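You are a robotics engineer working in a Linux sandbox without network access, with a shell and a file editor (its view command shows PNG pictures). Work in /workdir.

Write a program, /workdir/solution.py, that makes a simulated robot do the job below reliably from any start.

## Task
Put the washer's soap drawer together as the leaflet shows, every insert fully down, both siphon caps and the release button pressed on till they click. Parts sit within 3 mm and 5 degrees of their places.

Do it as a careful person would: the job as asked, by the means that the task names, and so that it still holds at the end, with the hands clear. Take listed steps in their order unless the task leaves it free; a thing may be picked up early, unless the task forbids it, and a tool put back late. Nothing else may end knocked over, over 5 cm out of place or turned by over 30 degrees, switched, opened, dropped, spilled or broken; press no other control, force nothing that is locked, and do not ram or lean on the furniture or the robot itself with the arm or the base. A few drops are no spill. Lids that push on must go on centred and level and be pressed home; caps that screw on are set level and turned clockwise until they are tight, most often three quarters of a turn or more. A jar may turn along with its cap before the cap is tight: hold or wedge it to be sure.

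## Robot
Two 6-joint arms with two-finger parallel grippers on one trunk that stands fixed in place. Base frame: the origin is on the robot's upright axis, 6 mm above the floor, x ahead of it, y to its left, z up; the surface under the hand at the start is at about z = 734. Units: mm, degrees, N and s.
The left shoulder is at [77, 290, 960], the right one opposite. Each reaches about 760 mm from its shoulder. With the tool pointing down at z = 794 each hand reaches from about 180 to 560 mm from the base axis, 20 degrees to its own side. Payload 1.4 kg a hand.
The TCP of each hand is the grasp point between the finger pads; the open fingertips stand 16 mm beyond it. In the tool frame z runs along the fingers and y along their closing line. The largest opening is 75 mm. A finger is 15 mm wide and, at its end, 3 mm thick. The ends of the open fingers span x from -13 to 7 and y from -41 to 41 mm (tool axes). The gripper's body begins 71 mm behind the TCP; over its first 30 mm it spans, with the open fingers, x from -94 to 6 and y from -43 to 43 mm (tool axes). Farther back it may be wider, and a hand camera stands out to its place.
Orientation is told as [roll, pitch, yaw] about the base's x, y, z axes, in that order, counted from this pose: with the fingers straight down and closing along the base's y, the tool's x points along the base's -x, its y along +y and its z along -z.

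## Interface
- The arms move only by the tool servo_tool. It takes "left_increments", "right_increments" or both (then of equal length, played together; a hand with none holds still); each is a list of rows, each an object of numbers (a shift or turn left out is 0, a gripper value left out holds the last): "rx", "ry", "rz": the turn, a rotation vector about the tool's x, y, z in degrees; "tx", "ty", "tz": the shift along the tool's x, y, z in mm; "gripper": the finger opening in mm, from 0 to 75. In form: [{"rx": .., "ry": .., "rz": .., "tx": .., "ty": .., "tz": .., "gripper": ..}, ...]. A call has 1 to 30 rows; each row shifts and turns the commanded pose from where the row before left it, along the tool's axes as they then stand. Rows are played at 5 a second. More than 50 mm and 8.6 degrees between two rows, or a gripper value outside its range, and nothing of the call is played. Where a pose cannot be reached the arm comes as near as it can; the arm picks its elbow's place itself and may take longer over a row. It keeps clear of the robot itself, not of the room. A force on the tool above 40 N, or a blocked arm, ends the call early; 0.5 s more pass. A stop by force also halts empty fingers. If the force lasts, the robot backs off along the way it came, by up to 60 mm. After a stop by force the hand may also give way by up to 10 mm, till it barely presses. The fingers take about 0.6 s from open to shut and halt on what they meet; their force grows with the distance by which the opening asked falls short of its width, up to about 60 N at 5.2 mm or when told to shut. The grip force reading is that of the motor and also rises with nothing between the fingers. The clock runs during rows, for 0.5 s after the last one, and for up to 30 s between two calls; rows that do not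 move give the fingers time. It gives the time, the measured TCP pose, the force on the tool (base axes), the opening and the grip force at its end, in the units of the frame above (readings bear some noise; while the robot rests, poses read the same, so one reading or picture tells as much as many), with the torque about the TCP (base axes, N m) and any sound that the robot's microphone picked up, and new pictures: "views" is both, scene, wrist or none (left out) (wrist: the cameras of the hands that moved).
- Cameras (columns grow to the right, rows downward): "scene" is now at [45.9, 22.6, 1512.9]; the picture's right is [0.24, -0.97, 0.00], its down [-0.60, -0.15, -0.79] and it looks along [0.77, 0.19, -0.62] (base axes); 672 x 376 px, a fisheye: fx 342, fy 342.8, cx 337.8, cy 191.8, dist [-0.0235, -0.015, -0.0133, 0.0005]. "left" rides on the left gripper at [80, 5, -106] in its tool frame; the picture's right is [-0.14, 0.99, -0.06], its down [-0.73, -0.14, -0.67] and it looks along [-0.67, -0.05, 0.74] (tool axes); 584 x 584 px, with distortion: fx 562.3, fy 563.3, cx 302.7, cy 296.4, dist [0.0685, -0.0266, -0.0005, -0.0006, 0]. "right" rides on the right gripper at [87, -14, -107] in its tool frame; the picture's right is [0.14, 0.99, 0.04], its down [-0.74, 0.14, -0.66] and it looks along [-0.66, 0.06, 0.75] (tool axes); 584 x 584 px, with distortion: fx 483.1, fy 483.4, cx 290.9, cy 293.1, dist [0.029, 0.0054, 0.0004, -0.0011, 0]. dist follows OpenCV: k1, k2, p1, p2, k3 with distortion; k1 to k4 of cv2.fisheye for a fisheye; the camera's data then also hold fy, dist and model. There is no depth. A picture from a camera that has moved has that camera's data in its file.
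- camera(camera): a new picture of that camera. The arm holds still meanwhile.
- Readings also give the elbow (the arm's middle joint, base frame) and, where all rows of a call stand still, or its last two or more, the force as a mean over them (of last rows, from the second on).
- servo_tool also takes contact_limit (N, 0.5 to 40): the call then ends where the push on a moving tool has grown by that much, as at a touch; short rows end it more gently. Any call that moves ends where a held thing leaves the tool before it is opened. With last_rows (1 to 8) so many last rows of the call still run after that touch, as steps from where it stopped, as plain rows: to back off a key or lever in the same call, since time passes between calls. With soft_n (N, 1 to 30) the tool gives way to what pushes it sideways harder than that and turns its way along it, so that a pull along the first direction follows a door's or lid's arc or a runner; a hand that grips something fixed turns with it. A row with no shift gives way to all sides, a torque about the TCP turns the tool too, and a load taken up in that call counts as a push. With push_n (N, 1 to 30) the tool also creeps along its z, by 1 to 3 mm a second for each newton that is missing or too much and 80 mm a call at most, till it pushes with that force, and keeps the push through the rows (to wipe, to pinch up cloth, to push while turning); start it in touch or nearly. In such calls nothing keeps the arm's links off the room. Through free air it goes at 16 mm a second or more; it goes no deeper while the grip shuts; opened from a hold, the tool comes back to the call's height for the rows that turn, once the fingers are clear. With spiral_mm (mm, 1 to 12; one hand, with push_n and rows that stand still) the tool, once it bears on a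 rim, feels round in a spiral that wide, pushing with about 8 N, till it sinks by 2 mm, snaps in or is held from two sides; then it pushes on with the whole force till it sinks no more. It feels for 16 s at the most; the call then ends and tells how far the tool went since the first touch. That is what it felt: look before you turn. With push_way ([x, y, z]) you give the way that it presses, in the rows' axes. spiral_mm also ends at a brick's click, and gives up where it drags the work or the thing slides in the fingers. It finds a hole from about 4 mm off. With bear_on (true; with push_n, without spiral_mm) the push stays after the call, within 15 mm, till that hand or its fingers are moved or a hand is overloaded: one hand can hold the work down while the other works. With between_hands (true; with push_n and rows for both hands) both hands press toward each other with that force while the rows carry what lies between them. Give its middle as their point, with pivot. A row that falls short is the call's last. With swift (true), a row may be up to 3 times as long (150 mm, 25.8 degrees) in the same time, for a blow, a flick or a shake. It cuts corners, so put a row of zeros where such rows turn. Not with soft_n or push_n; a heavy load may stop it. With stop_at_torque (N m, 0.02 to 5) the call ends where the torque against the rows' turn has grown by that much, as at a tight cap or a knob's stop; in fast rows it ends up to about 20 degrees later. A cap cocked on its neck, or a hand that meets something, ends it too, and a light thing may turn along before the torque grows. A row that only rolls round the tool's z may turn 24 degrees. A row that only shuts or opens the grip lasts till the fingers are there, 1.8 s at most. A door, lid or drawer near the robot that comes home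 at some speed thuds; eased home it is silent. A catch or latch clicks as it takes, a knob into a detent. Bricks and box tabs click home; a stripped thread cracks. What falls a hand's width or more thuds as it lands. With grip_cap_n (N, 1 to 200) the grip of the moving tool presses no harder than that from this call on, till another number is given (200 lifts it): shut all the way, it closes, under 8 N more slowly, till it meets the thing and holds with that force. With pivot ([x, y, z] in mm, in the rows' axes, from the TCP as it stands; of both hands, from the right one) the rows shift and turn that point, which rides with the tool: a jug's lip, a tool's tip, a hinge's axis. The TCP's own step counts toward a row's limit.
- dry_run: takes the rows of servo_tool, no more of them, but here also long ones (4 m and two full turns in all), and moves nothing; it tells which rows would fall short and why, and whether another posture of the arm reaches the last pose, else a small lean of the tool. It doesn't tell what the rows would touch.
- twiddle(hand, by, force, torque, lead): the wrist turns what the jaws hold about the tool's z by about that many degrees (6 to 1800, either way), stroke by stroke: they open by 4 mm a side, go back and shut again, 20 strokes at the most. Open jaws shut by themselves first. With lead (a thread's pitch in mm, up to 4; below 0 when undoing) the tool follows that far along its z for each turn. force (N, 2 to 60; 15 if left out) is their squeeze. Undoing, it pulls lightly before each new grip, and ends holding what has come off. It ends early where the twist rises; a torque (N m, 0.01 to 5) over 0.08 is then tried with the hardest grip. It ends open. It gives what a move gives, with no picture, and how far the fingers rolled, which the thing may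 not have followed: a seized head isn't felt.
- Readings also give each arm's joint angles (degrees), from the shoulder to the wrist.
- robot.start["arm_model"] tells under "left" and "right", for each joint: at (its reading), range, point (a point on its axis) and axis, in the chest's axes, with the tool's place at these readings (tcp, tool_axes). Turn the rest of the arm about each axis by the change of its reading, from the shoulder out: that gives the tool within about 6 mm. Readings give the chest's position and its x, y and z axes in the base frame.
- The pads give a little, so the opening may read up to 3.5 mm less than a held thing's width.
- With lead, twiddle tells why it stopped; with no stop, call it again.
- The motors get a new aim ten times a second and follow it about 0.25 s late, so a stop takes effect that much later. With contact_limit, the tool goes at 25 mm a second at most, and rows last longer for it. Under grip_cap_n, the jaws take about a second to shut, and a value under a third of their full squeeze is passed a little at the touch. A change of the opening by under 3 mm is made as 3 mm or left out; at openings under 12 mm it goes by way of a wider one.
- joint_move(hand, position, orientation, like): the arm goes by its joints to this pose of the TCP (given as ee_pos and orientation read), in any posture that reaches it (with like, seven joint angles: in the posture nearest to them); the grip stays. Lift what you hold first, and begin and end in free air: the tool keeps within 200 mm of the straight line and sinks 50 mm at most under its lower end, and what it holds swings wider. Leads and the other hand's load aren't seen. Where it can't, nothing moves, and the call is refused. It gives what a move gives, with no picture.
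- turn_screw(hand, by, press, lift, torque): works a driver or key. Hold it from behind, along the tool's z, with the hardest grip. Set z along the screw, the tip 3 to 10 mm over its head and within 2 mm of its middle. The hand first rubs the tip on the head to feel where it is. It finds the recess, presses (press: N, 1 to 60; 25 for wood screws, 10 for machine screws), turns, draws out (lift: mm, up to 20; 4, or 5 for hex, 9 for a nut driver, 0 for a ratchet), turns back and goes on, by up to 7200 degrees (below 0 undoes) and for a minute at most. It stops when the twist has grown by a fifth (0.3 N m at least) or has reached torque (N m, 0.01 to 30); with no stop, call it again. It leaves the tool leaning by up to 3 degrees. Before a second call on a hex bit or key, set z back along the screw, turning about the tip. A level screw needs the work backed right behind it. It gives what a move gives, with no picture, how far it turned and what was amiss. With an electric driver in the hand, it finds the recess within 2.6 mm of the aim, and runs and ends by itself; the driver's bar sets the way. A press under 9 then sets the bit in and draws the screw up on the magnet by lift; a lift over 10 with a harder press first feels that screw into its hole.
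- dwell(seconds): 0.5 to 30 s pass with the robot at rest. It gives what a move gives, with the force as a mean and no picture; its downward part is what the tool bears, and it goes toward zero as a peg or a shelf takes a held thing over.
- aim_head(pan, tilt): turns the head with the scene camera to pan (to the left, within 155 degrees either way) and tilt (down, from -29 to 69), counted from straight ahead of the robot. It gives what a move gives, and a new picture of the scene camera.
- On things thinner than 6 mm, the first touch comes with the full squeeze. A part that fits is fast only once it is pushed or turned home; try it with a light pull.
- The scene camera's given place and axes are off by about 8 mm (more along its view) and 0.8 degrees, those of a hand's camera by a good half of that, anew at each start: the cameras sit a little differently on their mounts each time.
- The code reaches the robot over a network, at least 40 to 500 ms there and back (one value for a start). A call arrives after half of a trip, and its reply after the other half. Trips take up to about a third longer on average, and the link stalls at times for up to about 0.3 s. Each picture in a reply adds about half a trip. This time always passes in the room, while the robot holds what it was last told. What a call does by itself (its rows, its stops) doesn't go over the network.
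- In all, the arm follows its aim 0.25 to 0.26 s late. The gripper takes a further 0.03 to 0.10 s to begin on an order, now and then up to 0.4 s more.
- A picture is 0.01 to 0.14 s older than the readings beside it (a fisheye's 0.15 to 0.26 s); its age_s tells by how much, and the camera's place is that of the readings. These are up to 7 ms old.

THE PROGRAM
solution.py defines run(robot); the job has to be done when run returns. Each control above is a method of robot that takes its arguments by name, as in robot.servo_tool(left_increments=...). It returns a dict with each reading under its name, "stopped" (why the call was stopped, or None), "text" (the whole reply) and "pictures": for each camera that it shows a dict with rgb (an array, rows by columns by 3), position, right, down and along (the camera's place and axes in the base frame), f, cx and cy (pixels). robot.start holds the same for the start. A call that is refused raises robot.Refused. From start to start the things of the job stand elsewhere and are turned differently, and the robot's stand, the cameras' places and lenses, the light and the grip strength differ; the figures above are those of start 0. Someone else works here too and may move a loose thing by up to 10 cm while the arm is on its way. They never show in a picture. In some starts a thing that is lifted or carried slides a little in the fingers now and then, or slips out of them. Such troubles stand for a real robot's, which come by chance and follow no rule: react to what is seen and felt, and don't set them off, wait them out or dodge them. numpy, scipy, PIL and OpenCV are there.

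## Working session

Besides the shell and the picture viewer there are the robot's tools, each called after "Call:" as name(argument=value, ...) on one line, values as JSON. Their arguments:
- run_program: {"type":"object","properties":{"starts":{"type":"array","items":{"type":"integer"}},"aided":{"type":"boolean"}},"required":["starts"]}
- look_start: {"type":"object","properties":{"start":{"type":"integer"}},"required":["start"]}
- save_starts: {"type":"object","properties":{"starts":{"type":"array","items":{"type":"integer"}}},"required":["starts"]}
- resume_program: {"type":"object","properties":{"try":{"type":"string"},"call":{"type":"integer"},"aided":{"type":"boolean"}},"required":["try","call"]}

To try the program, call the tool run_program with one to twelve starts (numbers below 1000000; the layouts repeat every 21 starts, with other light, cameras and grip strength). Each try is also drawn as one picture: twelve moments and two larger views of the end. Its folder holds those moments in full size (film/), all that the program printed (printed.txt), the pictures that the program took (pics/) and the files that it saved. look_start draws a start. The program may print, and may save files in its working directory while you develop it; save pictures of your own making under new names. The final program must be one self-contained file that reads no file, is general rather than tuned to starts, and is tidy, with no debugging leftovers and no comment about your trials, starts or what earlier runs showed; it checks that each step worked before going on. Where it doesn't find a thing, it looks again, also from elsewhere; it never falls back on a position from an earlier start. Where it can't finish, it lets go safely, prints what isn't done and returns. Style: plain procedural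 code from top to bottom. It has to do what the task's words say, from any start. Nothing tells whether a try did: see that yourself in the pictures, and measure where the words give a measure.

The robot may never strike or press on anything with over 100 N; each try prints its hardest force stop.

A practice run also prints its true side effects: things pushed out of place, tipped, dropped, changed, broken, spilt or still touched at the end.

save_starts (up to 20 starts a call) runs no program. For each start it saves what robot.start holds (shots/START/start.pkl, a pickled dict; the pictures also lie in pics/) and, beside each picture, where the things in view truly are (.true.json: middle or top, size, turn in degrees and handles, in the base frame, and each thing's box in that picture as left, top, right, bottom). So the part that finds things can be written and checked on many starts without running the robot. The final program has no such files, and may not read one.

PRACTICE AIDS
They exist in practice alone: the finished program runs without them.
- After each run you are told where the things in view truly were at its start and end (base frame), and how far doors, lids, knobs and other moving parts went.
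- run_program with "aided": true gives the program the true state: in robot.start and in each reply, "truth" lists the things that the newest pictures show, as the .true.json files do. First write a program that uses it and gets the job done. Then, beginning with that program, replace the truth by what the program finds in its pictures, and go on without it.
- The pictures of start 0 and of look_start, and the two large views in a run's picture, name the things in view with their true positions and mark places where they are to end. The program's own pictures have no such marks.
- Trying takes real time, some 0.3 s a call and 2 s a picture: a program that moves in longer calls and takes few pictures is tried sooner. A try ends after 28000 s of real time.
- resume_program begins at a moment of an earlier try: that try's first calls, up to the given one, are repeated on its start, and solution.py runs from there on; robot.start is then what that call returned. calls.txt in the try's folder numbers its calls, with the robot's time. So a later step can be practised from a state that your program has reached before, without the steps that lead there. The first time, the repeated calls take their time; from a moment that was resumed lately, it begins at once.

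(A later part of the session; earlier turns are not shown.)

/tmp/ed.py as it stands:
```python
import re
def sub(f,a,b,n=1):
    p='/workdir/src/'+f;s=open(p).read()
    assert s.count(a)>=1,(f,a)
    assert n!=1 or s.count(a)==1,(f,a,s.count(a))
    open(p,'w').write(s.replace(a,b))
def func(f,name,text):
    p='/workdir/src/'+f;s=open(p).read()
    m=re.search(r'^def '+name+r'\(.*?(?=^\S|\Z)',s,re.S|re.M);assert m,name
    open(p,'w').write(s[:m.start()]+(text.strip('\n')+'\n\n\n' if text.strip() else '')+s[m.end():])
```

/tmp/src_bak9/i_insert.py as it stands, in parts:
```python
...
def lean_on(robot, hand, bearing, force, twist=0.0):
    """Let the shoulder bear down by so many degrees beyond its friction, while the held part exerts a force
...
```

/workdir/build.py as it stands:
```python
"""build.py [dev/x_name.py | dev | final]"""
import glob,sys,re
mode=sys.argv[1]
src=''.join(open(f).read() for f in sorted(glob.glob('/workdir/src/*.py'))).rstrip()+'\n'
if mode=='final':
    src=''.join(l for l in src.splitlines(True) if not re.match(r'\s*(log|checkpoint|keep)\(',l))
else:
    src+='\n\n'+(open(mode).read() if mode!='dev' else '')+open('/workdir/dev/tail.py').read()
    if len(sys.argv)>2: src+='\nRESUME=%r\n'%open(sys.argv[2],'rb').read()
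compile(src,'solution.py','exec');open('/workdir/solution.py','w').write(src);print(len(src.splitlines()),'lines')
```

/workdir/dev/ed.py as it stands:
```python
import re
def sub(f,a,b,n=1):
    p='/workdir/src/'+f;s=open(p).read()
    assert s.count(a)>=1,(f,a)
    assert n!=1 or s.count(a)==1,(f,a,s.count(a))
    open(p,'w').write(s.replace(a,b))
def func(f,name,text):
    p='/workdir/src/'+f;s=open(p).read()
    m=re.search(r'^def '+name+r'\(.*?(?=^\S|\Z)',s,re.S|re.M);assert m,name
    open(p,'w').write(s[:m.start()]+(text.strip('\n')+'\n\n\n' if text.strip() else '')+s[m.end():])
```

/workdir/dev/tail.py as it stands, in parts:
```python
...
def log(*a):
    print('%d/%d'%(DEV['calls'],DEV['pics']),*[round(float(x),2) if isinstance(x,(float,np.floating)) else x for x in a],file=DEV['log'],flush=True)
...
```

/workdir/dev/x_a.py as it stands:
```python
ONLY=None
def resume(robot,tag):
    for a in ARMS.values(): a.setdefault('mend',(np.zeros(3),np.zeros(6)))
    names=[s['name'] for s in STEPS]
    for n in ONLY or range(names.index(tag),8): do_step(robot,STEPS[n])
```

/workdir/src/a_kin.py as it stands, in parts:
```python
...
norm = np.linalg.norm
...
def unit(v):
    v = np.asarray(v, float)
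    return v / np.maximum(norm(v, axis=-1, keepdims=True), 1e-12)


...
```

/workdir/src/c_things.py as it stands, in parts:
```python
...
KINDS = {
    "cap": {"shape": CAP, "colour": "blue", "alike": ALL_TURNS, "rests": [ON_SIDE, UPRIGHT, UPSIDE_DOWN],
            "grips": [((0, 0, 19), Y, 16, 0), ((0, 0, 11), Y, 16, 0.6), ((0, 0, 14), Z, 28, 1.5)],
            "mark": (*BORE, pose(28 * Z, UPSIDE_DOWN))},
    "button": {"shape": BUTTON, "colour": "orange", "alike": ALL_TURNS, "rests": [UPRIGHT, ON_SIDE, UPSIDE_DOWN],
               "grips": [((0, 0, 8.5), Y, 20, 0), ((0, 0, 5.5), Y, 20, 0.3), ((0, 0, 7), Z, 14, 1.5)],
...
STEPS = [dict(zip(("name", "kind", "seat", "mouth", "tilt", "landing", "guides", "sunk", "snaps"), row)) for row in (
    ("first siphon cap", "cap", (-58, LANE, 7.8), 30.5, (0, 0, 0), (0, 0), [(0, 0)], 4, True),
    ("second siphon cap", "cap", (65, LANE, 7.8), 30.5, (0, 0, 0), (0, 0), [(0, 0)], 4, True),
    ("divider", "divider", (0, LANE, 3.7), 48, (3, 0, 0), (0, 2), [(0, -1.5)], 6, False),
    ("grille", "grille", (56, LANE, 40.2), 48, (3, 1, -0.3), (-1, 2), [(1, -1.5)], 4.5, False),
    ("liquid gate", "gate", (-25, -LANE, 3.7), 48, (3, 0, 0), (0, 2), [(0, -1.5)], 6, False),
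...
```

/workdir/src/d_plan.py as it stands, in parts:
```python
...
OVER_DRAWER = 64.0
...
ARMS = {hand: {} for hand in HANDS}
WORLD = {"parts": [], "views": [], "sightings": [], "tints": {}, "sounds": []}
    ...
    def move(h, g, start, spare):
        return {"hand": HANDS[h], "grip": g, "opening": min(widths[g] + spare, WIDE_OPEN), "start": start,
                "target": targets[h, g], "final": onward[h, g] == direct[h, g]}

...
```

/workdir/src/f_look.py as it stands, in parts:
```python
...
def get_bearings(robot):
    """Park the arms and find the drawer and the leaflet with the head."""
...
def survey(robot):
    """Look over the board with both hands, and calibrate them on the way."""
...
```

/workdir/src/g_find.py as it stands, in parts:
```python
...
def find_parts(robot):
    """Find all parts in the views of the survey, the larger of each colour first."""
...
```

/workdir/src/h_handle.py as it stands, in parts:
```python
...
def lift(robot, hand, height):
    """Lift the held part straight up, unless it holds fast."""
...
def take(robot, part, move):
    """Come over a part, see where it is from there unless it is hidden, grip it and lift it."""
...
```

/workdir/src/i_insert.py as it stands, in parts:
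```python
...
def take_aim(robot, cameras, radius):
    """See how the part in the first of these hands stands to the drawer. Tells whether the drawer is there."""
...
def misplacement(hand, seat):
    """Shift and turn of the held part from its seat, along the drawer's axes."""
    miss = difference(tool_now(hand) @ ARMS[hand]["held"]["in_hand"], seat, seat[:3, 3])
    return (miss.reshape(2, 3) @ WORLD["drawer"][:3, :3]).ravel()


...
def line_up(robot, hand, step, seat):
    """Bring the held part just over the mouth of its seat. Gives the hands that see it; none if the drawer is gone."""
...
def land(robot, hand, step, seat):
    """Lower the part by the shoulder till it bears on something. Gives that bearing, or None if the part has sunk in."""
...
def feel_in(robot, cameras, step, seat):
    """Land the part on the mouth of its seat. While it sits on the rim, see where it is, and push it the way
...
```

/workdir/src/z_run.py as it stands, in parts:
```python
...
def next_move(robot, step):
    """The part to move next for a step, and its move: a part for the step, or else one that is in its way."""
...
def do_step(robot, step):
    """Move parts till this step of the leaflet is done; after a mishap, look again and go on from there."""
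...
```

```bash
cd /workdir && grep -v -E "drawer (left|right)|registered|  end|in hand" runs/041_start4037/log.txt | cut -c1-100 | sed -E 's/ +/ /g' | awk 'NR>48'; for r in runs/03[01248]* runs/040*; do awk '/PLAN grille grille/{on=1} /RESULT grille/{on=0} on' $r/log.txt | grep -E "on rim" | sed -E 's/.*\[ *//; s/\]//' | awk -v r=$r '$3>5{print r,$0}' | head -1; done
```

```text
82/18 land 1.1 [-1.7 4.7 1.5 2.7 1.4 -0.4] [-0.7 -0.8 2.4]
83/18 land 1.1 [-1. 4.6 1. 2.6 1.4 -0.4] [-3.2 -1.4 3.3]
85/20 on rim [-1.3 2.8 0.7 1.8 1.2 -0.5]
86/20 feel 2.5 [ 1.1 1.9 -0.6 1.6 0.1 0.4] [-1.9 0.5 4.7]
87/20 feel 3.7 [ 1.7 1.3 -0.8 1.5 0.1 0.3] [-0.9 -0.3 5.6]
88/20 feel 4.9 [ 2.1 0.7 -1.2 1.4 0. 0.2] [0. 1.6 5.6]
89/20 land 1.1 [ 0.5 1.7 -0.3 1.7 0.1 0.3] [-1.1 -0.5 3.4]
91/22 on rim [ 0.5 1.8 -0.3 1.9 0.1 0.4]
92/22 feel 2.5 [-0.6 1.3 -0.2 1.8 0.3 0.4] [1.8 0.3 2.1]
93/22 feel 3.7 [-1.3 0.5 0. 1.6 0.5 0.2] [3.7 0.6 2.3]
94/22 feel 4.9 [-1.6 -1. -0.6 1.2 0.6 0.1] [4.1 1.6 2.7]
95/22 feel 6.1 [-1.6 -2.8 -1.3 0.9 0.5 0.1] [5.3 3. 2. ]
96/22 land 1.1 [-1.6 -0.7 -0.8 1.3 0.5 -0. ] [-3.7 -2.1 3.6]
98/24 on rim [ 0.2 0.5 -0.6 1.8 0.6 0.1]
99/24 feel 2.5 [ 0.9 0.5 -0.2 1.8 0.6 -0. ] [1.1 0.3 2.1]
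100/24 feel 3.7 [ 2. 0.4 -0.2 1.8 0.6 -0.2] [3.6 2.2 3.4]
101/24 feel 4.9 [ 3. -0.1 -0.6 1.6 0.5 -0.3] [4.8 2.9 2. ]
102/24 feel 6.1 [ 4.1 -1.3 -1.3 1.3 0.2 -0.2] [6.3 3.2 1.2]
103/24 feel 7.3 [ 4.2 -1.8 -1.6 1.1 0.2 -0.2] [ 5.2 1.7 -0.1]
104/24 land 1.1 [ 1.9 0.8 -0.7 1.7 0.6 -0.1] [-3. -1. 2.]
105/24 land 1.45 [ 1.4 0.8 -0.8 1.7 0.6 -0. ] [-4.8 -3.2 4.2]
107/26 on rim [ 0.3 0.6 -0.8 1.8 0.6 0. ]
108/26 feel 2.5 [ 0.5 0.7 -0.2 1.9 0.6 -0.2] [ 0.1 -0.1 2.9]
109/26 feel 3.7 [ 0.3 0.3 -0.4 1.8 0.7 -0.3] [2. 0.5 1.7]
110/26 feel 4.9 [ 1.1 -0.2 -0.6 1.7 0.6 -0.3] [4.5 2. 2.3]
111/26 feel 6.1 [ 1.8 -1.6 -1.3 1.3 0.3 -0.1] [6. 3.4 2.2]
112/26 feel 7.3 [ 2.1 -2.2 -1.7 1.2 0.2 -0.2] [5.3 1.3 1.8]
113/26 feel 8.5 [ 2.6 -2.6 -2. 1.1 0.2 -0.1] [9.5 3.3 2.6]
114/26 land 1.1 [ 1.3 -0.2 -4.4 1.4 0.2 0.5] [-0.3 -1.1 2. ]
115/26 land 1.1 [ 0.9 -0.3 -6.5 1.4 0.1 0.5] [-1.8 -1.3 3. ]
116/26 push 0.0 [-0.3 0.4 0.8 0.3 0.1 0.1] [-5.7 -2.1 2. ] 31.3
117/26 push 4.0 [-0.4 -0.4 -0.1 0.1 0. 0.2] [-1.6 -1.5 6.8] 31.3
118/26 push 8.0 [ 0. -0.7 -1. -0.1 0. 0.1] [-3.1 -1.2 12.2] 31.3
119/26 relaxed [ 1. -0.2 1.1]
125/28 RESULT grille 0.68 [-0. -0.5 -0.2 -0. 0.1 -0.1] []
runs/031_start2021 -5.5 12.3 17.6  4.2  1.7 -0.1
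runs/040_start4037 -5.4 10.2 17.7  3.2  1.5 -0.4
```

```bash
cd /workdir && python - <<'E'
exec(open('dev/ed.py').read())
func('i_insert.py','feel_in','''def feel_in(robot, cameras, step, seat):
    """Land the part on the mouth of its seat. While it sits on the rim, see where it is, and push it the way
    it has to go, harder till it slides. Tells whether it has sunk into its seat."""
    hand, depth, guides, limit = cameras[0], step["mouth"] - step["seat"][2], list(step["guides"]), 5.0
    half_length, angular = KINDS[step["kind"]]["shape"]["size"][0] / 2, not step["snaps"]
    for looks_left in range(3 + len(guides), -1, -1):
        bearing = land(robot, hand, step, seat)
        if bearing is None or not looks_left or not take_aim(robot, cameras, 3):
            break
        start = now = misplacement(hand, seat)
        entered = angular and start[2] - np.radians(start[4]) * half_length < depth
        way = (guides[0] if entered else step["landing"]) - start[:2]
        guides = guides[1:] or guides if entered else guides
        log("  on rim", start - (0, 0, depth, 0, 0, 0))
        if norm(way) > 7 + norm(step["landing"]) * 1.3 or start[2] > depth + 7 or angular and abs(start[5]) > 2.5:
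            break
        # A part that sticks is wiggled and not borne down on. No block holds the drawer against a push to its front.
        sticks = angular and looks_left <= 3
        for count, force in enumerate(np.arange(2.5, limit, 1.2) if entered else (1.3, 1.9, 2.6, 3.4, 4.3)):
            push = WORLD["drawer"][:3, :2] @ np.maximum(unit(way) * force, (-5, -force))
            twist = np.clip(1.4 * (step["tilt"][2] - now[5]) * angular + 0.8 * (-1) ** count * sticks, -1.2, 1.2)
            lean_on(robot, hand, 0 if sticks else bearing, push - 2 * Z, twist)
            now = misplacement(hand, seat)
            log("  feel", force, now - (0, 0, depth, 0, 0, 0), ARMS[hand]["force"])
            if start[2] - now[2] > 2.5 or (now - start)[:2] @ unit(way) > norm(way) + 0.5 + force / 2:
                break
        limit += 1.2 * (entered and step["kind"] != "panel")
    return bearing is None and norm(misplacement(hand, seat)[:2]) < 4.5
''')
E
cat > dev/x_g.py <<'E'
def run(robot):
    """only the angular parts, each put in, and the grille several times"""
    get_bearings(robot);survey(robot);find_parts(robot)
    do_step(robot,STEPS[2])
    step=STEPS[3];part,move=next_move(robot,step);hand=move['hand']
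    log("PLAN", step["name"], part["kind"], move["hand"], move["final"], False, move["opening"],[0,0])
    take(robot,part,move)
    for n in range(5):
        c0=DEV['calls'];cameras=line_up(robot,hand,step,move['target']);c1=DEV['calls'];p1=DEV['pics']
        ok=feel_in(robot,cameras,step,move['target']);print('grille',bool(ok),c1-c0,DEV['calls']-c1,(DEV['pics']-p1)//len(cameras),end='; ')
        lift(robot,hand,OVER_DRAWER-step['seat'][2]-misplacement(hand,move['target'])[2])
    print()
E
python build.py dev/x_g.py
```

```text
2302 lines
```

Call:
run_program(starts=[4037,4039,4041,3017,2036,2035], aided=true)

```text
start 4037: the program ran to its end; ended at 242 s after 96 calls; force stops 0; side effects: none; picture: runs/042_start4037/film.png
truly, at the start (base frame, mm): grey divider middle [460.0, 130.0, 791.0], turned 84.0 degrees; green liquid gate middle [557.0, 160.0, 791.0], turned 95.0 degrees; yellow strainer middle [411.0, -398.0, 784.0], turned 18.0 degrees; blue grille middle [649.0, -397.0, 771.0], turned -136.0 degrees; front panel middle [555.0, 223.0, 793.0], turned -126.0 degrees; blue siphon cap middle [561.0, 116.0, 768.0], turned 145.0 degrees
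truly, at the end (base frame, mm): grey divider middle [524.0, -64.0, 795.0], turned 95.0 degrees; green liquid gate middle [557.0, 160.0, 791.0], turned 95.0 degrees; yellow strainer middle [411.0, -398.0, 784.0], turned 17.0 degrees; blue grille middle [647.0, -370.0, 771.0], turned -103.0 degrees; front panel middle [555.0, 223.0, 793.0], turned -126.0 degrees; blue siphon cap middle [558.0, 116.0, 768.0], turned -173.0 degrees; blue siphon cap middle [667.0, -306.0, 768.0], turned 175.0 degrees; drawer work board middle [535.0, -62.0, 761.0], turned -85.0 degrees; soap drawer leaflet middle [801.0, -62.0, 880.0], turned -89.0 degrees; soap drawer middle [496.0, -77.0, 784.0], turned -85.0 degrees
ravel(robot, hand, raised(hand, low, height) if high is None and low is not None else high, gap)
    ~~~~~~^^^^^^^^^^^^^^^^^^^^^^^^^^^^^^^^^^^^^^^^^^^^^^^^^^^^^^^^^^^^^^^^^^^^^^^^^^^^^^^^^^^^^^^^^^^
  File "solution.py", line 1086, in travel
    follow(robot, hand, [q for before, q in zip(path, path[1:]) if np.abs(q - before).max() > 0.01] or [goal], gap=gap)
    ~~~~~~^^^^^^^^^^^^^^^^^^^^^^^^^^^^^^^^^^^^^^^^^^^^^^^^^^^^^^^^^^^^^^^^^^^^^^^^^^^^^^^^^^^^^^^^^^^^^^^^^^^^^^^^^^^^^
  File "solution.py", line 957, in follow
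    play(robot, hand, aims + aims[-1:] * 2, gap)
    ~~~~^^^^^^^^^^^^^^^^^^^^^^^^^^^^^^^^^^^^^^^^
  File "solution.py", line 922, in play
    raise Trouble(f"the {hand} arm was stopped: {reply['stopped'] or 'out of reach'}")
<run_path>.Trouble: the right arm was stopped: stopped in row 7 (right hand): the held thing left the tool; the commanded pose is now the measured one

calls 96 pics 25 sim 242 real 343 wait 233 mem 243

start 4039: the program ran to its end; ended at 370 s after 212 calls; force stops 0; side effects: drawer grille is still touched; picture: runs/042_start4039/film.png
truly, at the start (base frame, mm): grey divider middle [575.0, 63.0, 792.0], turned 100.0 degrees; green liquid gate middle [466.0, 88.0, 792.0], turned 88.0 degrees; yellow strainer middle [444.0, -522.0, 780.0], turned 137.0 degrees; blue grille middle [546.0, -421.0, 772.0], turned 177.0 degrees; front panel middle [447.0, 183.0, 794.0], turned 21.0 degrees; blue siphon cap middle [632.0, -245.0, 768.0], turned -94.0 degrees; blue siphon cap middle [522.0, -324.0, 768.0], turned 169.0 degrees; orange release button middle [436.0, -451.0, 768.0], turned -101.0 degrees; soap drawer middle [482.0, -144.0, 785.0], turned -92.0 degrees; drawer work board middle [523.0, -135.0, 762.0], turned -92.0 degrees
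truly, at the end (base frame, mm): grey divider middle [512.0, -134.0, 796.0], turned 88.0 degrees; green liquid gate middle [466.0, 88.0, 792.0], turned 88.0 degrees; yellow strainer middle [444.0, -522.0, 780.0], turned 137.0 degrees; blue grille middle [508.0, -191.0, 829.0], turned -92.0 degrees; blue siphon cap middle [632.0, -245.0, 768.0], turned -94.0 degrees; blue siphon cap middle [522.0, -324.0, 768.0], turned 169.0 degrees; orange release button middle [436.0, -451.0, 768.0], turned -101.0 degrees; soap drawer middle [482.0, -145.0, 785.0], turned -92.0 degrees; drawer work board middle [523.0, -135.0, 762.0], turned -92.0 degrees; soap drawer leaflet middle [794.0, -173.0, 881.0], turned -87.0 degrees
grille True 9 8 1; grille True 12 8 1; grille True 14 8 1; grille True 9 9 1; grille True 14 9 1; 
calls 212 pics 57 sim 370 real 568 wait 425 mem 243

start 4041: the program ran to its end; ended at 387 s after 184 calls; force stops 0; side effects: drawer grille is still touched; picture: runs/042_start4041/film.png
truly, at the start (base frame, mm): grey divider middle [457.0, 84.0, 781.0], turned 79.0 degrees; green liquid gate middle [564.0, 32.0, 781.0], turned 69.0 degrees; yellow strainer middle [438.0, -344.0, 781.0], turned 66.0 degrees; blue grille middle [489.0, -485.0, 761.0], turned -44.0 degrees; front panel middle [499.0, 176.0, 783.0], turned -115.0 degrees; blue siphon cap middle [588.0, -302.0, 758.0], turned 50.0 degrees; soap drawer middle [454.0, -169.0, 774.0], turned -94.0 degrees; drawer work board middle [495.0, -160.0, 751.0], turned -94.0 degrees; soap drawer leaflet middle [745.0, -117.0, 870.0], turned -97.0 degrees
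truly, at the end (base frame, mm): grey divider middle [484.0, -160.0, 785.0], turned 86.0 degrees; yellow strainer middle [438.0, -344.0, 781.0], turned 66.0 degrees; blue grille middle [479.0, -216.0, 820.0], turned 86.0 degrees; front panel middle [499.0, 176.0, 783.0], turned -115.0 degrees; blue siphon cap middle [585.0, -300.0, 757.0], turned 141.0 degrees; blue siphon cap middle [566.0, -372.0, 757.0], turned 150.0 degrees; orange release button middle [403.0, -472.0, 757.0], turned -7.0 degrees; soap drawer middle [454.0, -169.0, 774.0], turned -94.0 degrees; drawer work board middle [495.0, -160.0, 751.0], turned -94.0 degrees; soap drawer leaflet middle [745.0, -117.0, 870.0], turned -97.0 degrees
grille True 8 8 1; grille True 15 8 1; grille True 9 7 1; grille True 14 8 1; grille True 8 6 1; 
calls 184 pics 53 sim 387 real 572 wait 423 mem 243

start 3017: the program ran to its end; ended at 360 s after 185 calls; force stops 0; side effects: drawer grille is still touched; picture: runs/042_start3017/film.png
truly, at the start (base frame, mm): grey divider middle [542.0, 236.0, 791.0], turned -76.0 degrees; green liquid gate middle [445.0, 232.0, 791.0], turned -86.0 degrees; yellow strainer middle [492.0, -275.0, 791.0], turned 110.0 degrees; blue grille middle [615.0, -260.0, 772.0], turned -140.0 degrees; front panel middle [465.0, 327.0, 793.0], turned -88.0 degrees; blue siphon cap middle [545.0, -149.0, 768.0], turned 46.0 degrees; orange release button middle [395.0, -247.0, 755.0], turned -35.0 degrees
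truly, at the end (base frame, mm): grey divider middle [501.0, 30.0, 795.0], turned -86.0 degrees; green liquid gate middle [445.0, 232.0, 791.0], turned -86.0 degrees; yellow strainer middle [492.0, -275.0, 791.0], turned 110.0 degrees; blue grille middle [503.0, -27.0, 828.0], turned -86.0 degrees; front panel middle [465.0, 327.0, 793.0], turned -88.0 degrees; blue siphon cap middle [605.0, 278.0, 768.0], turned 80.0 degrees; blue siphon cap middle [544.0, -146.0, 768.0], turned 116.0 degrees; orange release button middle [395.0, -247.0, 755.0], turned -35.0 degrees; soap drawer middle [473.0, 17.0, 784.0], turned -86.0 degrees; drawer work board middle [512.0, 32.0, 761.0], turned -86.0 degrees; soap drawer leaflet middle [800.0, 37.0, 881.0], turned -88.0 degrees
grille True 10 9 1; grille True 10 8 1; grille True 14 8 1; grille True 9 7 1; grille True 11 8 1; 
calls 185 pics 53 sim 360 real 549 wait 400 mem 245

start 2036: the program ran to its end; ended at 188 s after 74 calls; force stops 0; side effects: none; picture: runs/042_start2036/film.png
truly, at the start (base frame, mm): green liquid gate middle [560.0, 136.0, 790.0], turned 92.0 degrees; yellow strainer middle [382.0, -417.0, 784.0], turned 126.0 degrees; blue grille middle [549.0, -414.0, 771.0], turned 105.0 degrees; front panel middle [563.0, 199.0, 792.0], turned -81.0 degrees; blue siphon cap middle [615.0, -258.0, 767.0], turned 131.0 degrees; orange release button middle [395.0, -220.0, 754.0], turned 180.0 degrees; soap drawer middle [488.0, -98.0, 783.0], turned -88.0 degrees; drawer work board middle [527.0, -85.0, 760.0], turned -88.0 degrees
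truly, at the end (base frame, mm): grey divider middle [517.0, -85.0, 794.0], turned 92.0 degrees; yellow strainer middle [382.0, -417.0, 784.0], turned 126.0 degrees; blue grille middle [562.0, -320.0, 771.0], turned 102.0 degrees; front panel middle [563.0, 199.0, 792.0], turned -81.0 degrees; blue siphon cap middle [613.0, -260.0, 767.0], turned -131.0 degrees; orange release button middle [395.0, -220.0, 754.0], turned 180.0 degrees; soap drawer middle [488.0, -98.0, 783.0], turned -88.0 degrees; drawer work board middle [527.0, -85.0, 760.0], turned -88.0 degrees; soap drawer leaflet middle [822.0, -126.0, 880.0], turned -86.0 degrees
Traceback (most recent call last):
  File "solution.py", line 2297, in run
    else: _run(Proxy(robot))
          ~~~~^^^^^^^^^^^^^^
  File "solution.py", line 2249, in run
    take(robot,part,move)
    ~~~~^^^^^^^^^^^^^^^^^
  File "solution.py", line 1811, in take
    raise lose(part)
<run_path>.Trouble: the grille is not where it should be

calls 74 pics 23 sim 188 real 250 wait 150 mem 242

start 2035: the program ran to its end; ended at 336 s after 183 calls; force stops 0; side effects: drawer grille is still touched; picture: runs/042_start2035/film.png
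truly, at the start (base frame, mm): grey divider middle [408.0, 287.0, 776.0], turned 100.0 degrees; green liquid gate middle [515.0, 284.0, 776.0], turned 97.0 degrees; yellow strainer middle [492.0, -153.0, 776.0], turned -175.0 degrees; blue grille middle [562.0, -240.0, 757.0], turned 167.0 degrees; front panel middle [455.0, 319.0, 778.0], turned -100.0 degrees; blue siphon cap middle [592.0, -69.0, 753.0], turned 80.0 degrees; blue siphon cap middle [554.0, -95.0, 753.0], turned 96.0 degrees; orange release button middle [452.0, -297.0, 752.0], turned -43.0 degrees; soap drawer middle [476.0, 46.0, 769.0], turned -83.0 degrees; drawer work board middle [514.0, 62.0, 746.0], turned -83.0 degrees
truly, at the end (base frame, mm): grey divider middle [503.0, 60.0, 780.0], turned 97.0 degrees; green liquid gate middle [515.0, 284.0, 776.0], turned 97.0 degrees; yellow strainer middle [492.0, -153.0, 776.0], turned -175.0 degrees; blue grille middle [509.0, 4.0, 817.0], turned -83.0 degrees; front panel middle [455.0, 319.0, 778.0], turned -100.0 degrees; blue siphon cap middle [554.0, -95.0, 753.0], turned 96.0 degrees; soap drawer middle [476.0, 45.0, 769.0], turned -83.0 degrees; drawer work board middle [514.0, 62.0, 746.0], turned -83.0 degrees; soap drawer leaflet middle [774.0, 108.0, 866.0], turned -78.0 degrees
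grille True 12 7 1; grille True 8 7 1; grille True 9 8 1; grille True 9 7 1; grille True 9 7 1; 
calls 183 pics 55 sim 336 real 542 wait 394 mem 243
```

```bash
cd /workdir && cp -r src /tmp/src_bak13 && python build.py dev/x_a.py && wc -l solution.py src/*.py && cat dev/sum.sh && cat src/z_run.py
```

```text
2295 lines
  2295 solution.py
   116 src/a_kin.py
   279 src/b_vision.py
    98 src/c_things.py
   318 src/d_plan.py
   293 src/e_arm.py
   269 src/f_look.py
   335 src/g_find.py
   207 src/h_handle.py
   239 src/i_insert.py
    86 src/z_run.py
  4535 total
#!/bin/bash
# sum.sh [runprefix] : brief summary of a batch
p=${1:-$(ls -d /workdir/runs/* | tail -1 | xargs basename | cut -d_ -f1)}
for d in /workdir/runs/${p}_*; do echo "== $(basename $d) plans $(grep -c PLAN $d/log.txt) lineups $(( $(grep -c 'lined up' $d/log.txt)/2 )) rims $(grep -c "on rim" $d/log.txt) results $(grep -c RESULT $d/log.txt)"; grep -E "${2:-TROUBLE|!! }" $d/log.txt | grep -v "None \['heard: snap'\]" | cut -c1-170; done
# ---------------------------------------------------------------------------
# The job
# ---------------------------------------------------------------------------
def is_in_the_way(other, part, step):
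    """Whether a part could be brought to its seat if the other were not there."""
    place, other["pose"] = other["pose"], None
    move = plan_move(part, step)
    other["pose"] = place
    return move is not None


def next_move(robot, step):
    """The part to move next for a step, and its move: a part for the step, or else one that is in its way."""
    loose = [part for part in WORLD["parts"] if not part.get("done")]
    wanted = [part for part in loose if part["kind"] == step["kind"]]
    for part in loose:
        if part["pose"] is None:
            search_for(robot, part)
    seat = apply(WORLD["drawer"], step["seat"])
    wanted.sort(key=lambda part: (not part.get("in work"), norm(part["pose"][:3, 3] - seat)))
    for part in wanted:
        if not inspect(robot, part):
            raise lose(part)
        move = plan_move(part, step)
        if move:
            part["in work"] = True
            return part, move
    spots = np.array([wanted[0]["pose"][:3, 3], seat])
    near = [(norm(part["pose"][:3, 3] - spots, axis=1).min(), part) for part in loose if part is not wanted[0]]
    culprits = ([part for distance, part in near if distance < 250 and is_in_the_way(part, wanted[0], step)]
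                or [part for distance, part in near if distance < 80])
    for part in sorted(culprits, key=lambda culprit: REGRIP_COST[culprit["kind"]]):
        move = inspect(robot, part) and plan_move(part, None)
        if move:
            return part, move
    raise Trouble(f"the {step['name']} cannot be gripped where it lies")


def do_step(robot, step):
    """Move parts till this step of the leaflet is done; after a mishap, look again and go on from there."""
    mishaps = []
    for _ in range(18):
        try:
            for hand in HANDS:
                if ARMS[hand]["held"]:
                    put_aside(robot, hand)
            checkpoint(step["name"])
            part, move = next_move(robot, step)
            log("PLAN", step["name"], part["kind"], move["hand"], move["final"], bool(move["passed_on"]), move["opening"], [round(np.degrees(np.arcsin((move[k] @ grip_table("left", part["kind"])[0][move["grip"]])[2, 0]))) for k in ("start", "target")], move["start"][:3, 3], move["target"][:3, 3])
            take(robot, part, move)
            if move["passed_on"]:
                move = move["passed_on"]
                hand_over(robot, part, move)
            if move["final"]:
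                insert(robot, move["hand"], step, move["target"])
                return
            set_down(robot, move["hand"], move["target"])
        except Trouble as trouble:
            log("TROUBLE", trouble)
            mishaps.append(trouble)
            if len(mishaps) > 7:
                raise
    raise Trouble(f"the {step['name']} could not be brought to its place")


def run(robot):
    left_to_do = list(STEPS)
    try:
        get_bearings(robot)
        survey(robot)
        find_parts(robot)
        for step in STEPS:
            do_step(robot, step)
            left_to_do.pop(0)
    except (Trouble, robot.Refused) as trouble:
        print(f"Stopped because {trouble}. Not done: {', '.join(step['name'] for step in left_to_do)}.")
    for hand in HANDS:
        try:
            if ARMS[hand].get("held"):
                put_aside(robot, hand)
            if "board" in WORLD:
                travel(robot, hand, parked(hand))
        except (Trouble, robot.Refused) as trouble:
            print(f"The {hand} hand is not clear: {trouble}.")
    if not left_to_do:
        print("The soap drawer is put together.")
```

Call:
run_program(starts=[4042,4043,4044,4045,4046,4047,4048,4049,4052,4055,4056,4058], aided=true)

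```text
start 4042: the program ran to its end; ended at 1178 s after 518 calls; force stops 0; side effects: none; picture: runs/043_start4042/film.png
truly, at the start (base frame, mm): grey divider middle [553.0, 168.0, 785.0], turned -106.0 degrees; green liquid gate middle [465.0, 141.0, 785.0], turned -87.0 degrees; yellow strainer middle [327.0, -240.0, 780.0], turned 128.0 degrees; blue grille middle [535.0, -418.0, 765.0], turned -31.0 degrees; front panel middle [425.0, 230.0, 787.0], turned 109.0 degrees; blue siphon cap middle [463.0, -371.0, 762.0], turned 160.0 degrees; orange release button middle [324.0, -174.0, 749.0], turned 76.0 degrees; soap drawer middle [453.0, -73.0, 778.0], turned -96.0 degrees; drawer work board middle [494.0, -66.0, 755.0], turned -96.0 degrees
truly, at the end (base frame, mm): grey divider middle [483.0, -64.0, 789.0], turned -96.0 degrees; green liquid gate middle [428.0, -33.0, 789.0], turned -96.0 degrees; yellow strainer middle [416.0, -142.0, 789.0], turned 83.0 degrees; blue grille middle [477.0, -119.0, 805.0], turned 84.0 degrees; front panel middle [467.0, 59.0, 788.0], turned -96.0 degrees; blue siphon cap middle [490.0, -6.0, 776.0], turned 111.0 degrees; orange release button middle [440.0, -188.0, 797.0], turned -138.0 degrees
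The soap drawer is put together.
calls 518 pics 104 sim 1177 real 1721 wait 1345 mem 243

start 4043: the program ran to its end; ended at 1002 s after 537 calls; force stops 0; side effects: none; picture: runs/043_start4043/film.png
truly, at the start (base frame, mm): grey divider middle [437.0, 199.0, 785.0], turned 74.0 degrees; green liquid gate middle [537.0, 235.0, 785.0], turned 93.0 degrees; yellow strainer middle [404.0, -360.0, 779.0], turned 78.0 degrees; blue grille middle [537.0, -275.0, 765.0], turned -122.0 degrees; front panel middle [466.0, 303.0, 787.0], turned 110.0 degrees; blue siphon cap middle [509.0, 271.0, 761.0], turned -166.0 degrees; orange release button middle [394.0, -253.0, 749.0], turned -94.0 degrees; soap drawer middle [471.0, -1.0, 778.0], turned -87.0 degrees; drawer work board middle [510.0, 13.0, 755.0], turned -87.0 degrees
truly, at the end (base frame, mm): grey divider middle [500.0, 11.0, 789.0], turned 93.0 degrees; green liquid gate middle [440.0, 33.0, 789.0], turned 93.0 degrees; yellow strainer middle [446.0, -77.0, 789.0], turned 93.0 degrees; blue grille middle [503.0, -44.0, 805.0], turned -87.0 degrees; front panel middle [463.0, 130.0, 788.0], turned -87.0 degrees; blue siphon cap middle [496.0, 69.0, 776.0], turned -175.0 degrees
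The soap drawer is put together.
calls 537 pics 107 sim 1002 real 1505 wait 1152 mem 244

start 4044: the program ran to its end; ended at 832 s after 465 calls; force stops 0; side effects: none; picture: runs/043_start4044/film.png
truly, at the start (base frame, mm): grey divider middle [597.0, 86.0, 780.0], turned -90.0 degrees; green liquid gate middle [498.0, 117.0, 780.0], turned 85.0 degrees; yellow strainer middle [381.0, -276.0, 768.0], turned 85.0 degrees; blue grille middle [540.0, -388.0, 760.0], turned 84.0 degrees; front panel middle [463.0, 228.0, 782.0], turned 173.0 degrees; blue siphon cap middle [629.0, 143.0, 757.0], turned -31.0 degrees; blue siphon cap middle [607.0, -432.0, 757.0], turned 168.0 degrees; soap drawer middle [504.0, -115.0, 773.0], turned -95.0 degrees; drawer work board middle [545.0, -107.0, 750.0], turned -95.0 degrees
truly, at the end (base frame, mm): grey divider middle [534.0, -107.0, 784.0], turned -95.0 degrees; green liquid gate middle [477.0, -77.0, 784.0], turned 85.0 degrees; yellow strainer middle [469.0, -186.0, 784.0], turned 85.0 degrees; blue grille middle [529.0, -163.0, 800.0], turned -94.0 degrees; front panel middle [514.0, 16.0, 783.0], turned -95.0 degrees; blue siphon cap middle [539.0, -49.0, 771.0], turned 47.0 degrees; orange release button middle [495.0, -232.0, 792.0], turned 111.0 degrees
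The soap drawer is put together.
calls 465 pics 98 sim 832 real 1342 wait 994 mem 242

start 4045: the program ran to its end; ended at 1048 s after 493 calls; force stops 0; side effects: none; picture: runs/043_start4045/film.png
truly, at the start (base frame, mm): grey divider middle [455.0, 158.0, 790.0], turned 93.0 degrees; green liquid gate middle [560.0, 164.0, 790.0], turned 94.0 degrees; yellow strainer middle [396.0, -363.0, 778.0], turned 20.0 degrees; blue grille middle [592.0, -337.0, 771.0], turned 3.0 degrees; front panel middle [422.0, 211.0, 792.0], turned -115.0 degrees; blue siphon cap middle [627.0, 192.0, 767.0], turned -166.0 degrees; blue siphon cap middle [579.0, -241.0, 767.0], turned -49.0 degrees; orange release button middle [408.0, -221.0, 754.0], turned 21.0 degrees; soap drawer middle [494.0, -72.0, 783.0], turned -87.0 degrees; drawer work board middle [533.0, -58.0, 760.0], turned -87.0 degrees
truly, at the end (base frame, mm): grey divider middle [523.0, -59.0, 794.0], turned 93.0 degrees; green liquid gate middle [462.0, -38.0, 794.0], turned 93.0 degrees; yellow strainer middle [469.0, -147.0, 794.0], turned 93.0 degrees; blue grille middle [526.0, -114.0, 811.0], turned 93.0 degrees; front panel middle [486.0, 60.0, 793.0], turned -87.0 degrees; blue siphon cap middle [519.0, -1.0, 781.0], turned -121.0 degrees
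The soap drawer is put together.
calls 493 pics 102 sim 1048 real 1464 wait 1110 mem 245

start 4046: the program ran to its end; ended at 862 s after 482 calls; force stops 0; side effects: none; picture: runs/043_start4046/film.png
truly, at the start (base frame, mm): grey divider middle [542.0, 236.0, 776.0], turned -76.0 degrees; green liquid gate middle [445.0, 232.0, 776.0], turned -86.0 degrees; yellow strainer middle [492.0, -275.0, 776.0], turned 110.0 degrees; blue grille middle [615.0, -260.0, 756.0], turned -140.0 degrees; front panel middle [465.0, 327.0, 778.0], turned -88.0 degrees; blue siphon cap middle [604.0, 275.0, 753.0], turned 38.0 degrees; blue siphon cap middle [545.0, -149.0, 753.0], turned 46.0 degrees; orange release button middle [395.0, -247.0, 740.0], turned -35.0 degrees
truly, at the end (base frame, mm): grey divider middle [502.0, 30.0, 780.0], turned -86.0 degrees; green liquid gate middle [441.0, 51.0, 780.0], turned -86.0 degrees; yellow strainer middle [449.0, -58.0, 780.0], turned 94.0 degrees; blue grille middle [505.0, -25.0, 796.0], turned -86.0 degrees; front panel middle [464.0, 149.0, 779.0], turned -86.0 degrees; blue siphon cap middle [498.0, 88.0, 767.0], turned 49.0 degrees
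The soap drawer is put together.
calls 482 pics 108 sim 862 real 1393 wait 1005 mem 243

start 4047: the program ran to its end; ended at 833 s after 468 calls; force stops 0; side effects: none; picture: runs/043_start4047/film.png
truly, at the start (base frame, mm): grey divider middle [426.0, 175.0, 792.0], turned 76.0 degrees; green liquid gate middle [551.0, 131.0, 792.0], turned 77.0 degrees; yellow strainer middle [386.0, -276.0, 792.0], turned 50.0 degrees; blue grille middle [631.0, -385.0, 770.0], turned 1.0 degrees; front panel middle [506.0, 274.0, 794.0], turned 88.0 degrees; blue siphon cap middle [563.0, -88.0, 768.0], turned 179.0 degrees; blue siphon cap middle [633.0, -330.0, 756.0], turned -3.0 degrees; orange release button middle [454.0, -434.0, 756.0], turned -30.0 degrees; soap drawer middle [461.0, -78.0, 785.0], turned -90.0 degrees; drawer work board middle [501.0, -66.0, 762.0], turned -90.0 degrees
truly, at the end (base frame, mm): grey divider middle [491.0, -67.0, 796.0], turned 90.0 degrees; green liquid gate middle [431.0, -42.0, 796.0], turned 90.0 degrees; yellow strainer middle [432.0, -152.0, 796.0], turned 90.0 degrees; blue grille middle [491.0, -123.0, 812.0], turned 90.0 degrees; front panel middle [461.0, 54.0, 795.0], turned -90.0 degrees; blue siphon cap middle [490.0, -8.0, 783.0], turned 166.0 degrees; orange release button middle [461.0, -194.0, 804.0], turned -47.0 degrees
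The soap drawer is put together.
calls 468 pics 99 sim 833 real 1315 wait 957 mem 243

start 4048: the program ran to its end; ended at 854 s after 447 calls; force stops 0; side effects: none; picture: runs/043_start4048/film.png
truly, at the start (base frame, mm): grey divider middle [454.0, 185.0, 780.0], turned 87.0 degrees; green liquid gate middle [559.0, 179.0, 780.0], turned -93.0 degrees; yellow strainer middle [450.0, -231.0, 780.0], turned 92.0 degrees; blue grille middle [587.0, -369.0, 761.0], turned 42.0 degrees; front panel middle [424.0, 257.0, 782.0], turned -72.0 degrees; orange release button middle [390.0, -344.0, 756.0], turned 80.0 degrees
truly, at the end (base frame, mm): grey divider middle [496.0, -38.0, 784.0], turned 87.0 degrees; green liquid gate middle [439.0, -10.0, 784.0], turned -93.0 degrees; yellow strainer middle [433.0, -120.0, 784.0], turned 87.0 degrees; blue grille middle [492.0, -95.0, 801.0], turned 87.0 degrees; front panel middle [473.0, 84.0, 783.0], turned -93.0 degrees; blue siphon cap middle [499.0, 20.0, 772.0], turned 125.0 degrees; orange release button middle [459.0, -164.0, 793.0], turned -113.0 degrees
The soap drawer is put together.
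calls 447 pics 96 sim 854 real 1354 wait 1020 mem 244

start 4049: the program ran to its end; ended at 1030 s after 536 calls; force stops 0; side effects: none; picture: runs/043_start4049/film.png
truly, at the start (base frame, mm): grey divider middle [444.0, 116.0, 790.0], turned 93.0 degrees; green liquid gate middle [565.0, 148.0, 790.0], turned 95.0 degrees; yellow strainer middle [515.0, -278.0, 790.0], turned -132.0 degrees; blue grille middle [604.0, -393.0, 770.0], turned 167.0 degrees; front panel middle [445.0, 175.0, 792.0], turned -64.0 degrees; blue siphon cap middle [569.0, 108.0, 767.0], turned 84.0 degrees; blue siphon cap middle [516.0, 98.0, 767.0], turned 101.0 degrees; orange release button middle [502.0, -445.0, 754.0], turned 19.0 degrees
truly, at the end (base frame, mm): yellow strainer middle [484.0, -166.0, 794.0], turned -84.0 degrees; blue grille middle [540.0, -131.0, 810.0], turned -85.0 degrees; front panel middle [494.0, 41.0, 793.0], turned -85.0 degrees; blue siphon cap middle [529.0, -19.0, 781.0], turned -126.0 degrees
The soap drawer is put together.
calls 536 pics 109 sim 1030 real 1489 wait 1113 mem 244

start 4052: the program ran to its end; ended at 1138 s after 522 calls; force stops 1, the hardest at 40 N; side effects: none; picture: runs/043_start4052/film.png
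truly, at the start (base frame, mm): green liquid gate middle [560.0, 136.0, 790.0], turned 92.0 degrees; yellow strainer middle [382.0, -417.0, 784.0], turned 126.0 degrees; blue grille middle [549.0, -414.0, 771.0], turned 105.0 degrees; front panel middle [563.0, 199.0, 792.0], turned -81.0 degrees; blue siphon cap middle [615.0, -258.0, 767.0], turned 131.0 degrees; orange release button middle [395.0, -220.0, 754.0], turned 180.0 degrees; soap drawer middle [488.0, -98.0, 783.0], turned -88.0 degrees; drawer work board middle [527.0, -85.0, 760.0], turned -88.0 degrees
truly, at the end (base frame, mm): grey divider middle [516.0, -86.0, 794.0], turned 92.0 degrees; green liquid gate middle [457.0, -64.0, 794.0], turned 92.0 degrees; yellow strainer middle [461.0, -173.0, 794.0], turned 92.0 degrees; blue grille middle [518.0, -143.0, 811.0], turned -88.0 degrees; front panel middle [482.0, 33.0, 793.0], turned -88.0 degrees; blue siphon cap middle [514.0, -28.0, 781.0], turned 139.0 degrees; orange release button middle [492.0, -215.0, 802.0], turned 79.0 degrees
The soap drawer is put together.
calls 522 pics 106 sim 1137 real 1560 wait 1202 mem 244

start 4055: the program ran to its end; ended at 984 s after 480 calls; force stops 0; side effects: none; picture: runs/043_start4055/film.png
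truly, at the start (base frame, mm): grey divider middle [557.0, 159.0, 775.0], turned 80.0 degrees; green liquid gate middle [447.0, 152.0, 775.0], turned 93.0 degrees; yellow strainer middle [428.0, -378.0, 775.0], turned 99.0 degrees; blue grille middle [633.0, -352.0, 755.0], turned 12.0 degrees; front panel middle [507.0, 271.0, 777.0], turned -65.0 degrees; blue siphon cap middle [566.0, 236.0, 752.0], turned 128.0 degrees; blue siphon cap middle [514.0, 104.0, 752.0], turned -147.0 degrees; orange release button middle [400.0, -313.0, 739.0], turned -117.0 degrees; soap drawer middle [485.0, -57.0, 768.0], turned -87.0 degrees; drawer work board middle [525.0, -43.0, 745.0], turned -87.0 degrees
truly, at the end (base frame, mm): grey divider middle [514.0, -44.0, 779.0], turned 94.0 degrees; green liquid gate middle [454.0, -23.0, 779.0], turned 94.0 degrees; yellow strainer middle [461.0, -132.0, 779.0], turned 93.0 degrees; blue grille middle [518.0, -99.0, 795.0], turned 94.0 degrees; front panel middle [477.0, 75.0, 778.0], turned -86.0 degrees; blue siphon cap middle [510.0, 14.0, 766.0], turned 121.0 degrees; orange release button middle [493.0, -173.0, 787.0], turned 137.0 degrees
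The soap drawer is put together.
calls 480 pics 99 sim 984 real 1469 wait 1110 mem 244

start 4056: the program ran to its end; ended at 963 s after 484 calls; force stops 0; side effects: none; picture: runs/043_start4056/film.png
truly, at the start (base frame, mm): grey divider middle [416.0, 261.0, 789.0], turned 77.0 degrees; green liquid gate middle [516.0, 222.0, 789.0], turned 92.0 degrees; yellow strainer middle [468.0, -283.0, 789.0], turned -69.0 degrees; blue grille middle [554.0, -236.0, 770.0], turned -178.0 degrees; front panel middle [540.0, 337.0, 791.0], turned 43.0 degrees; blue siphon cap middle [554.0, -9.0, 766.0], turned 21.0 degrees; orange release button middle [398.0, -234.0, 765.0], turned 169.0 degrees; soap drawer middle [454.0, 10.0, 782.0], turned -87.0 degrees; drawer work board middle [493.0, 24.0, 759.0], turned -87.0 degrees
truly, at the end (base frame, mm): grey divider middle [482.0, 23.0, 793.0], turned 93.0 degrees; green liquid gate middle [423.0, 44.0, 793.0], turned 93.0 degrees; yellow strainer middle [429.0, -65.0, 793.0], turned -86.0 degrees; blue grille middle [485.0, -33.0, 810.0], turned -87.0 degrees; front panel middle [446.0, 142.0, 792.0], turned -87.0 degrees; blue siphon cap middle [479.0, 81.0, 780.0], turned -59.0 degrees; orange release button middle [461.0, -107.0, 801.0], turned 30.0 degrees
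The soap drawer is put together.
calls 484 pics 101 sim 963 real 1488 wait 1139 mem 243

start 4058: the program ran to its end; ended at 1057 s after 513 calls; force stops 0; side effects: none; picture: runs/043_start4058/film.png
truly, at the start (base frame, mm): grey divider middle [460.0, 130.0, 782.0], turned 84.0 degrees; green liquid gate middle [557.0, 160.0, 782.0], turned 95.0 degrees; yellow strainer middle [411.0, -398.0, 776.0], turned 18.0 degrees; blue grille middle [649.0, -397.0, 763.0], turned -136.0 degrees; front panel middle [555.0, 223.0, 784.0], turned -126.0 degrees; blue siphon cap middle [561.0, 116.0, 759.0], turned 145.0 degrees; blue siphon cap middle [670.0, -306.0, 759.0], turned -100.0 degrees; orange release button middle [517.0, -276.0, 758.0], turned -5.0 degrees; soap drawer middle [496.0, -77.0, 775.0], turned -85.0 degrees; drawer work board middle [535.0, -62.0, 752.0], turned -85.0 degrees
truly, at the end (base frame, mm): grey divider middle [525.0, -64.0, 786.0], turned 95.0 degrees; green liquid gate middle [464.0, -43.0, 786.0], turned 95.0 degrees; yellow strainer middle [473.0, -153.0, 786.0], turned 95.0 degrees; blue grille middle [529.0, -119.0, 803.0], turned -85.0 degrees; front panel middle [485.0, 54.0, 785.0], turned -85.0 degrees; blue siphon cap middle [519.0, -6.0, 773.0], turned 88.0 degrees
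The soap drawer is put together.
calls 513 pics 104 sim 1057 real 1663 wait 1289 mem 244
```

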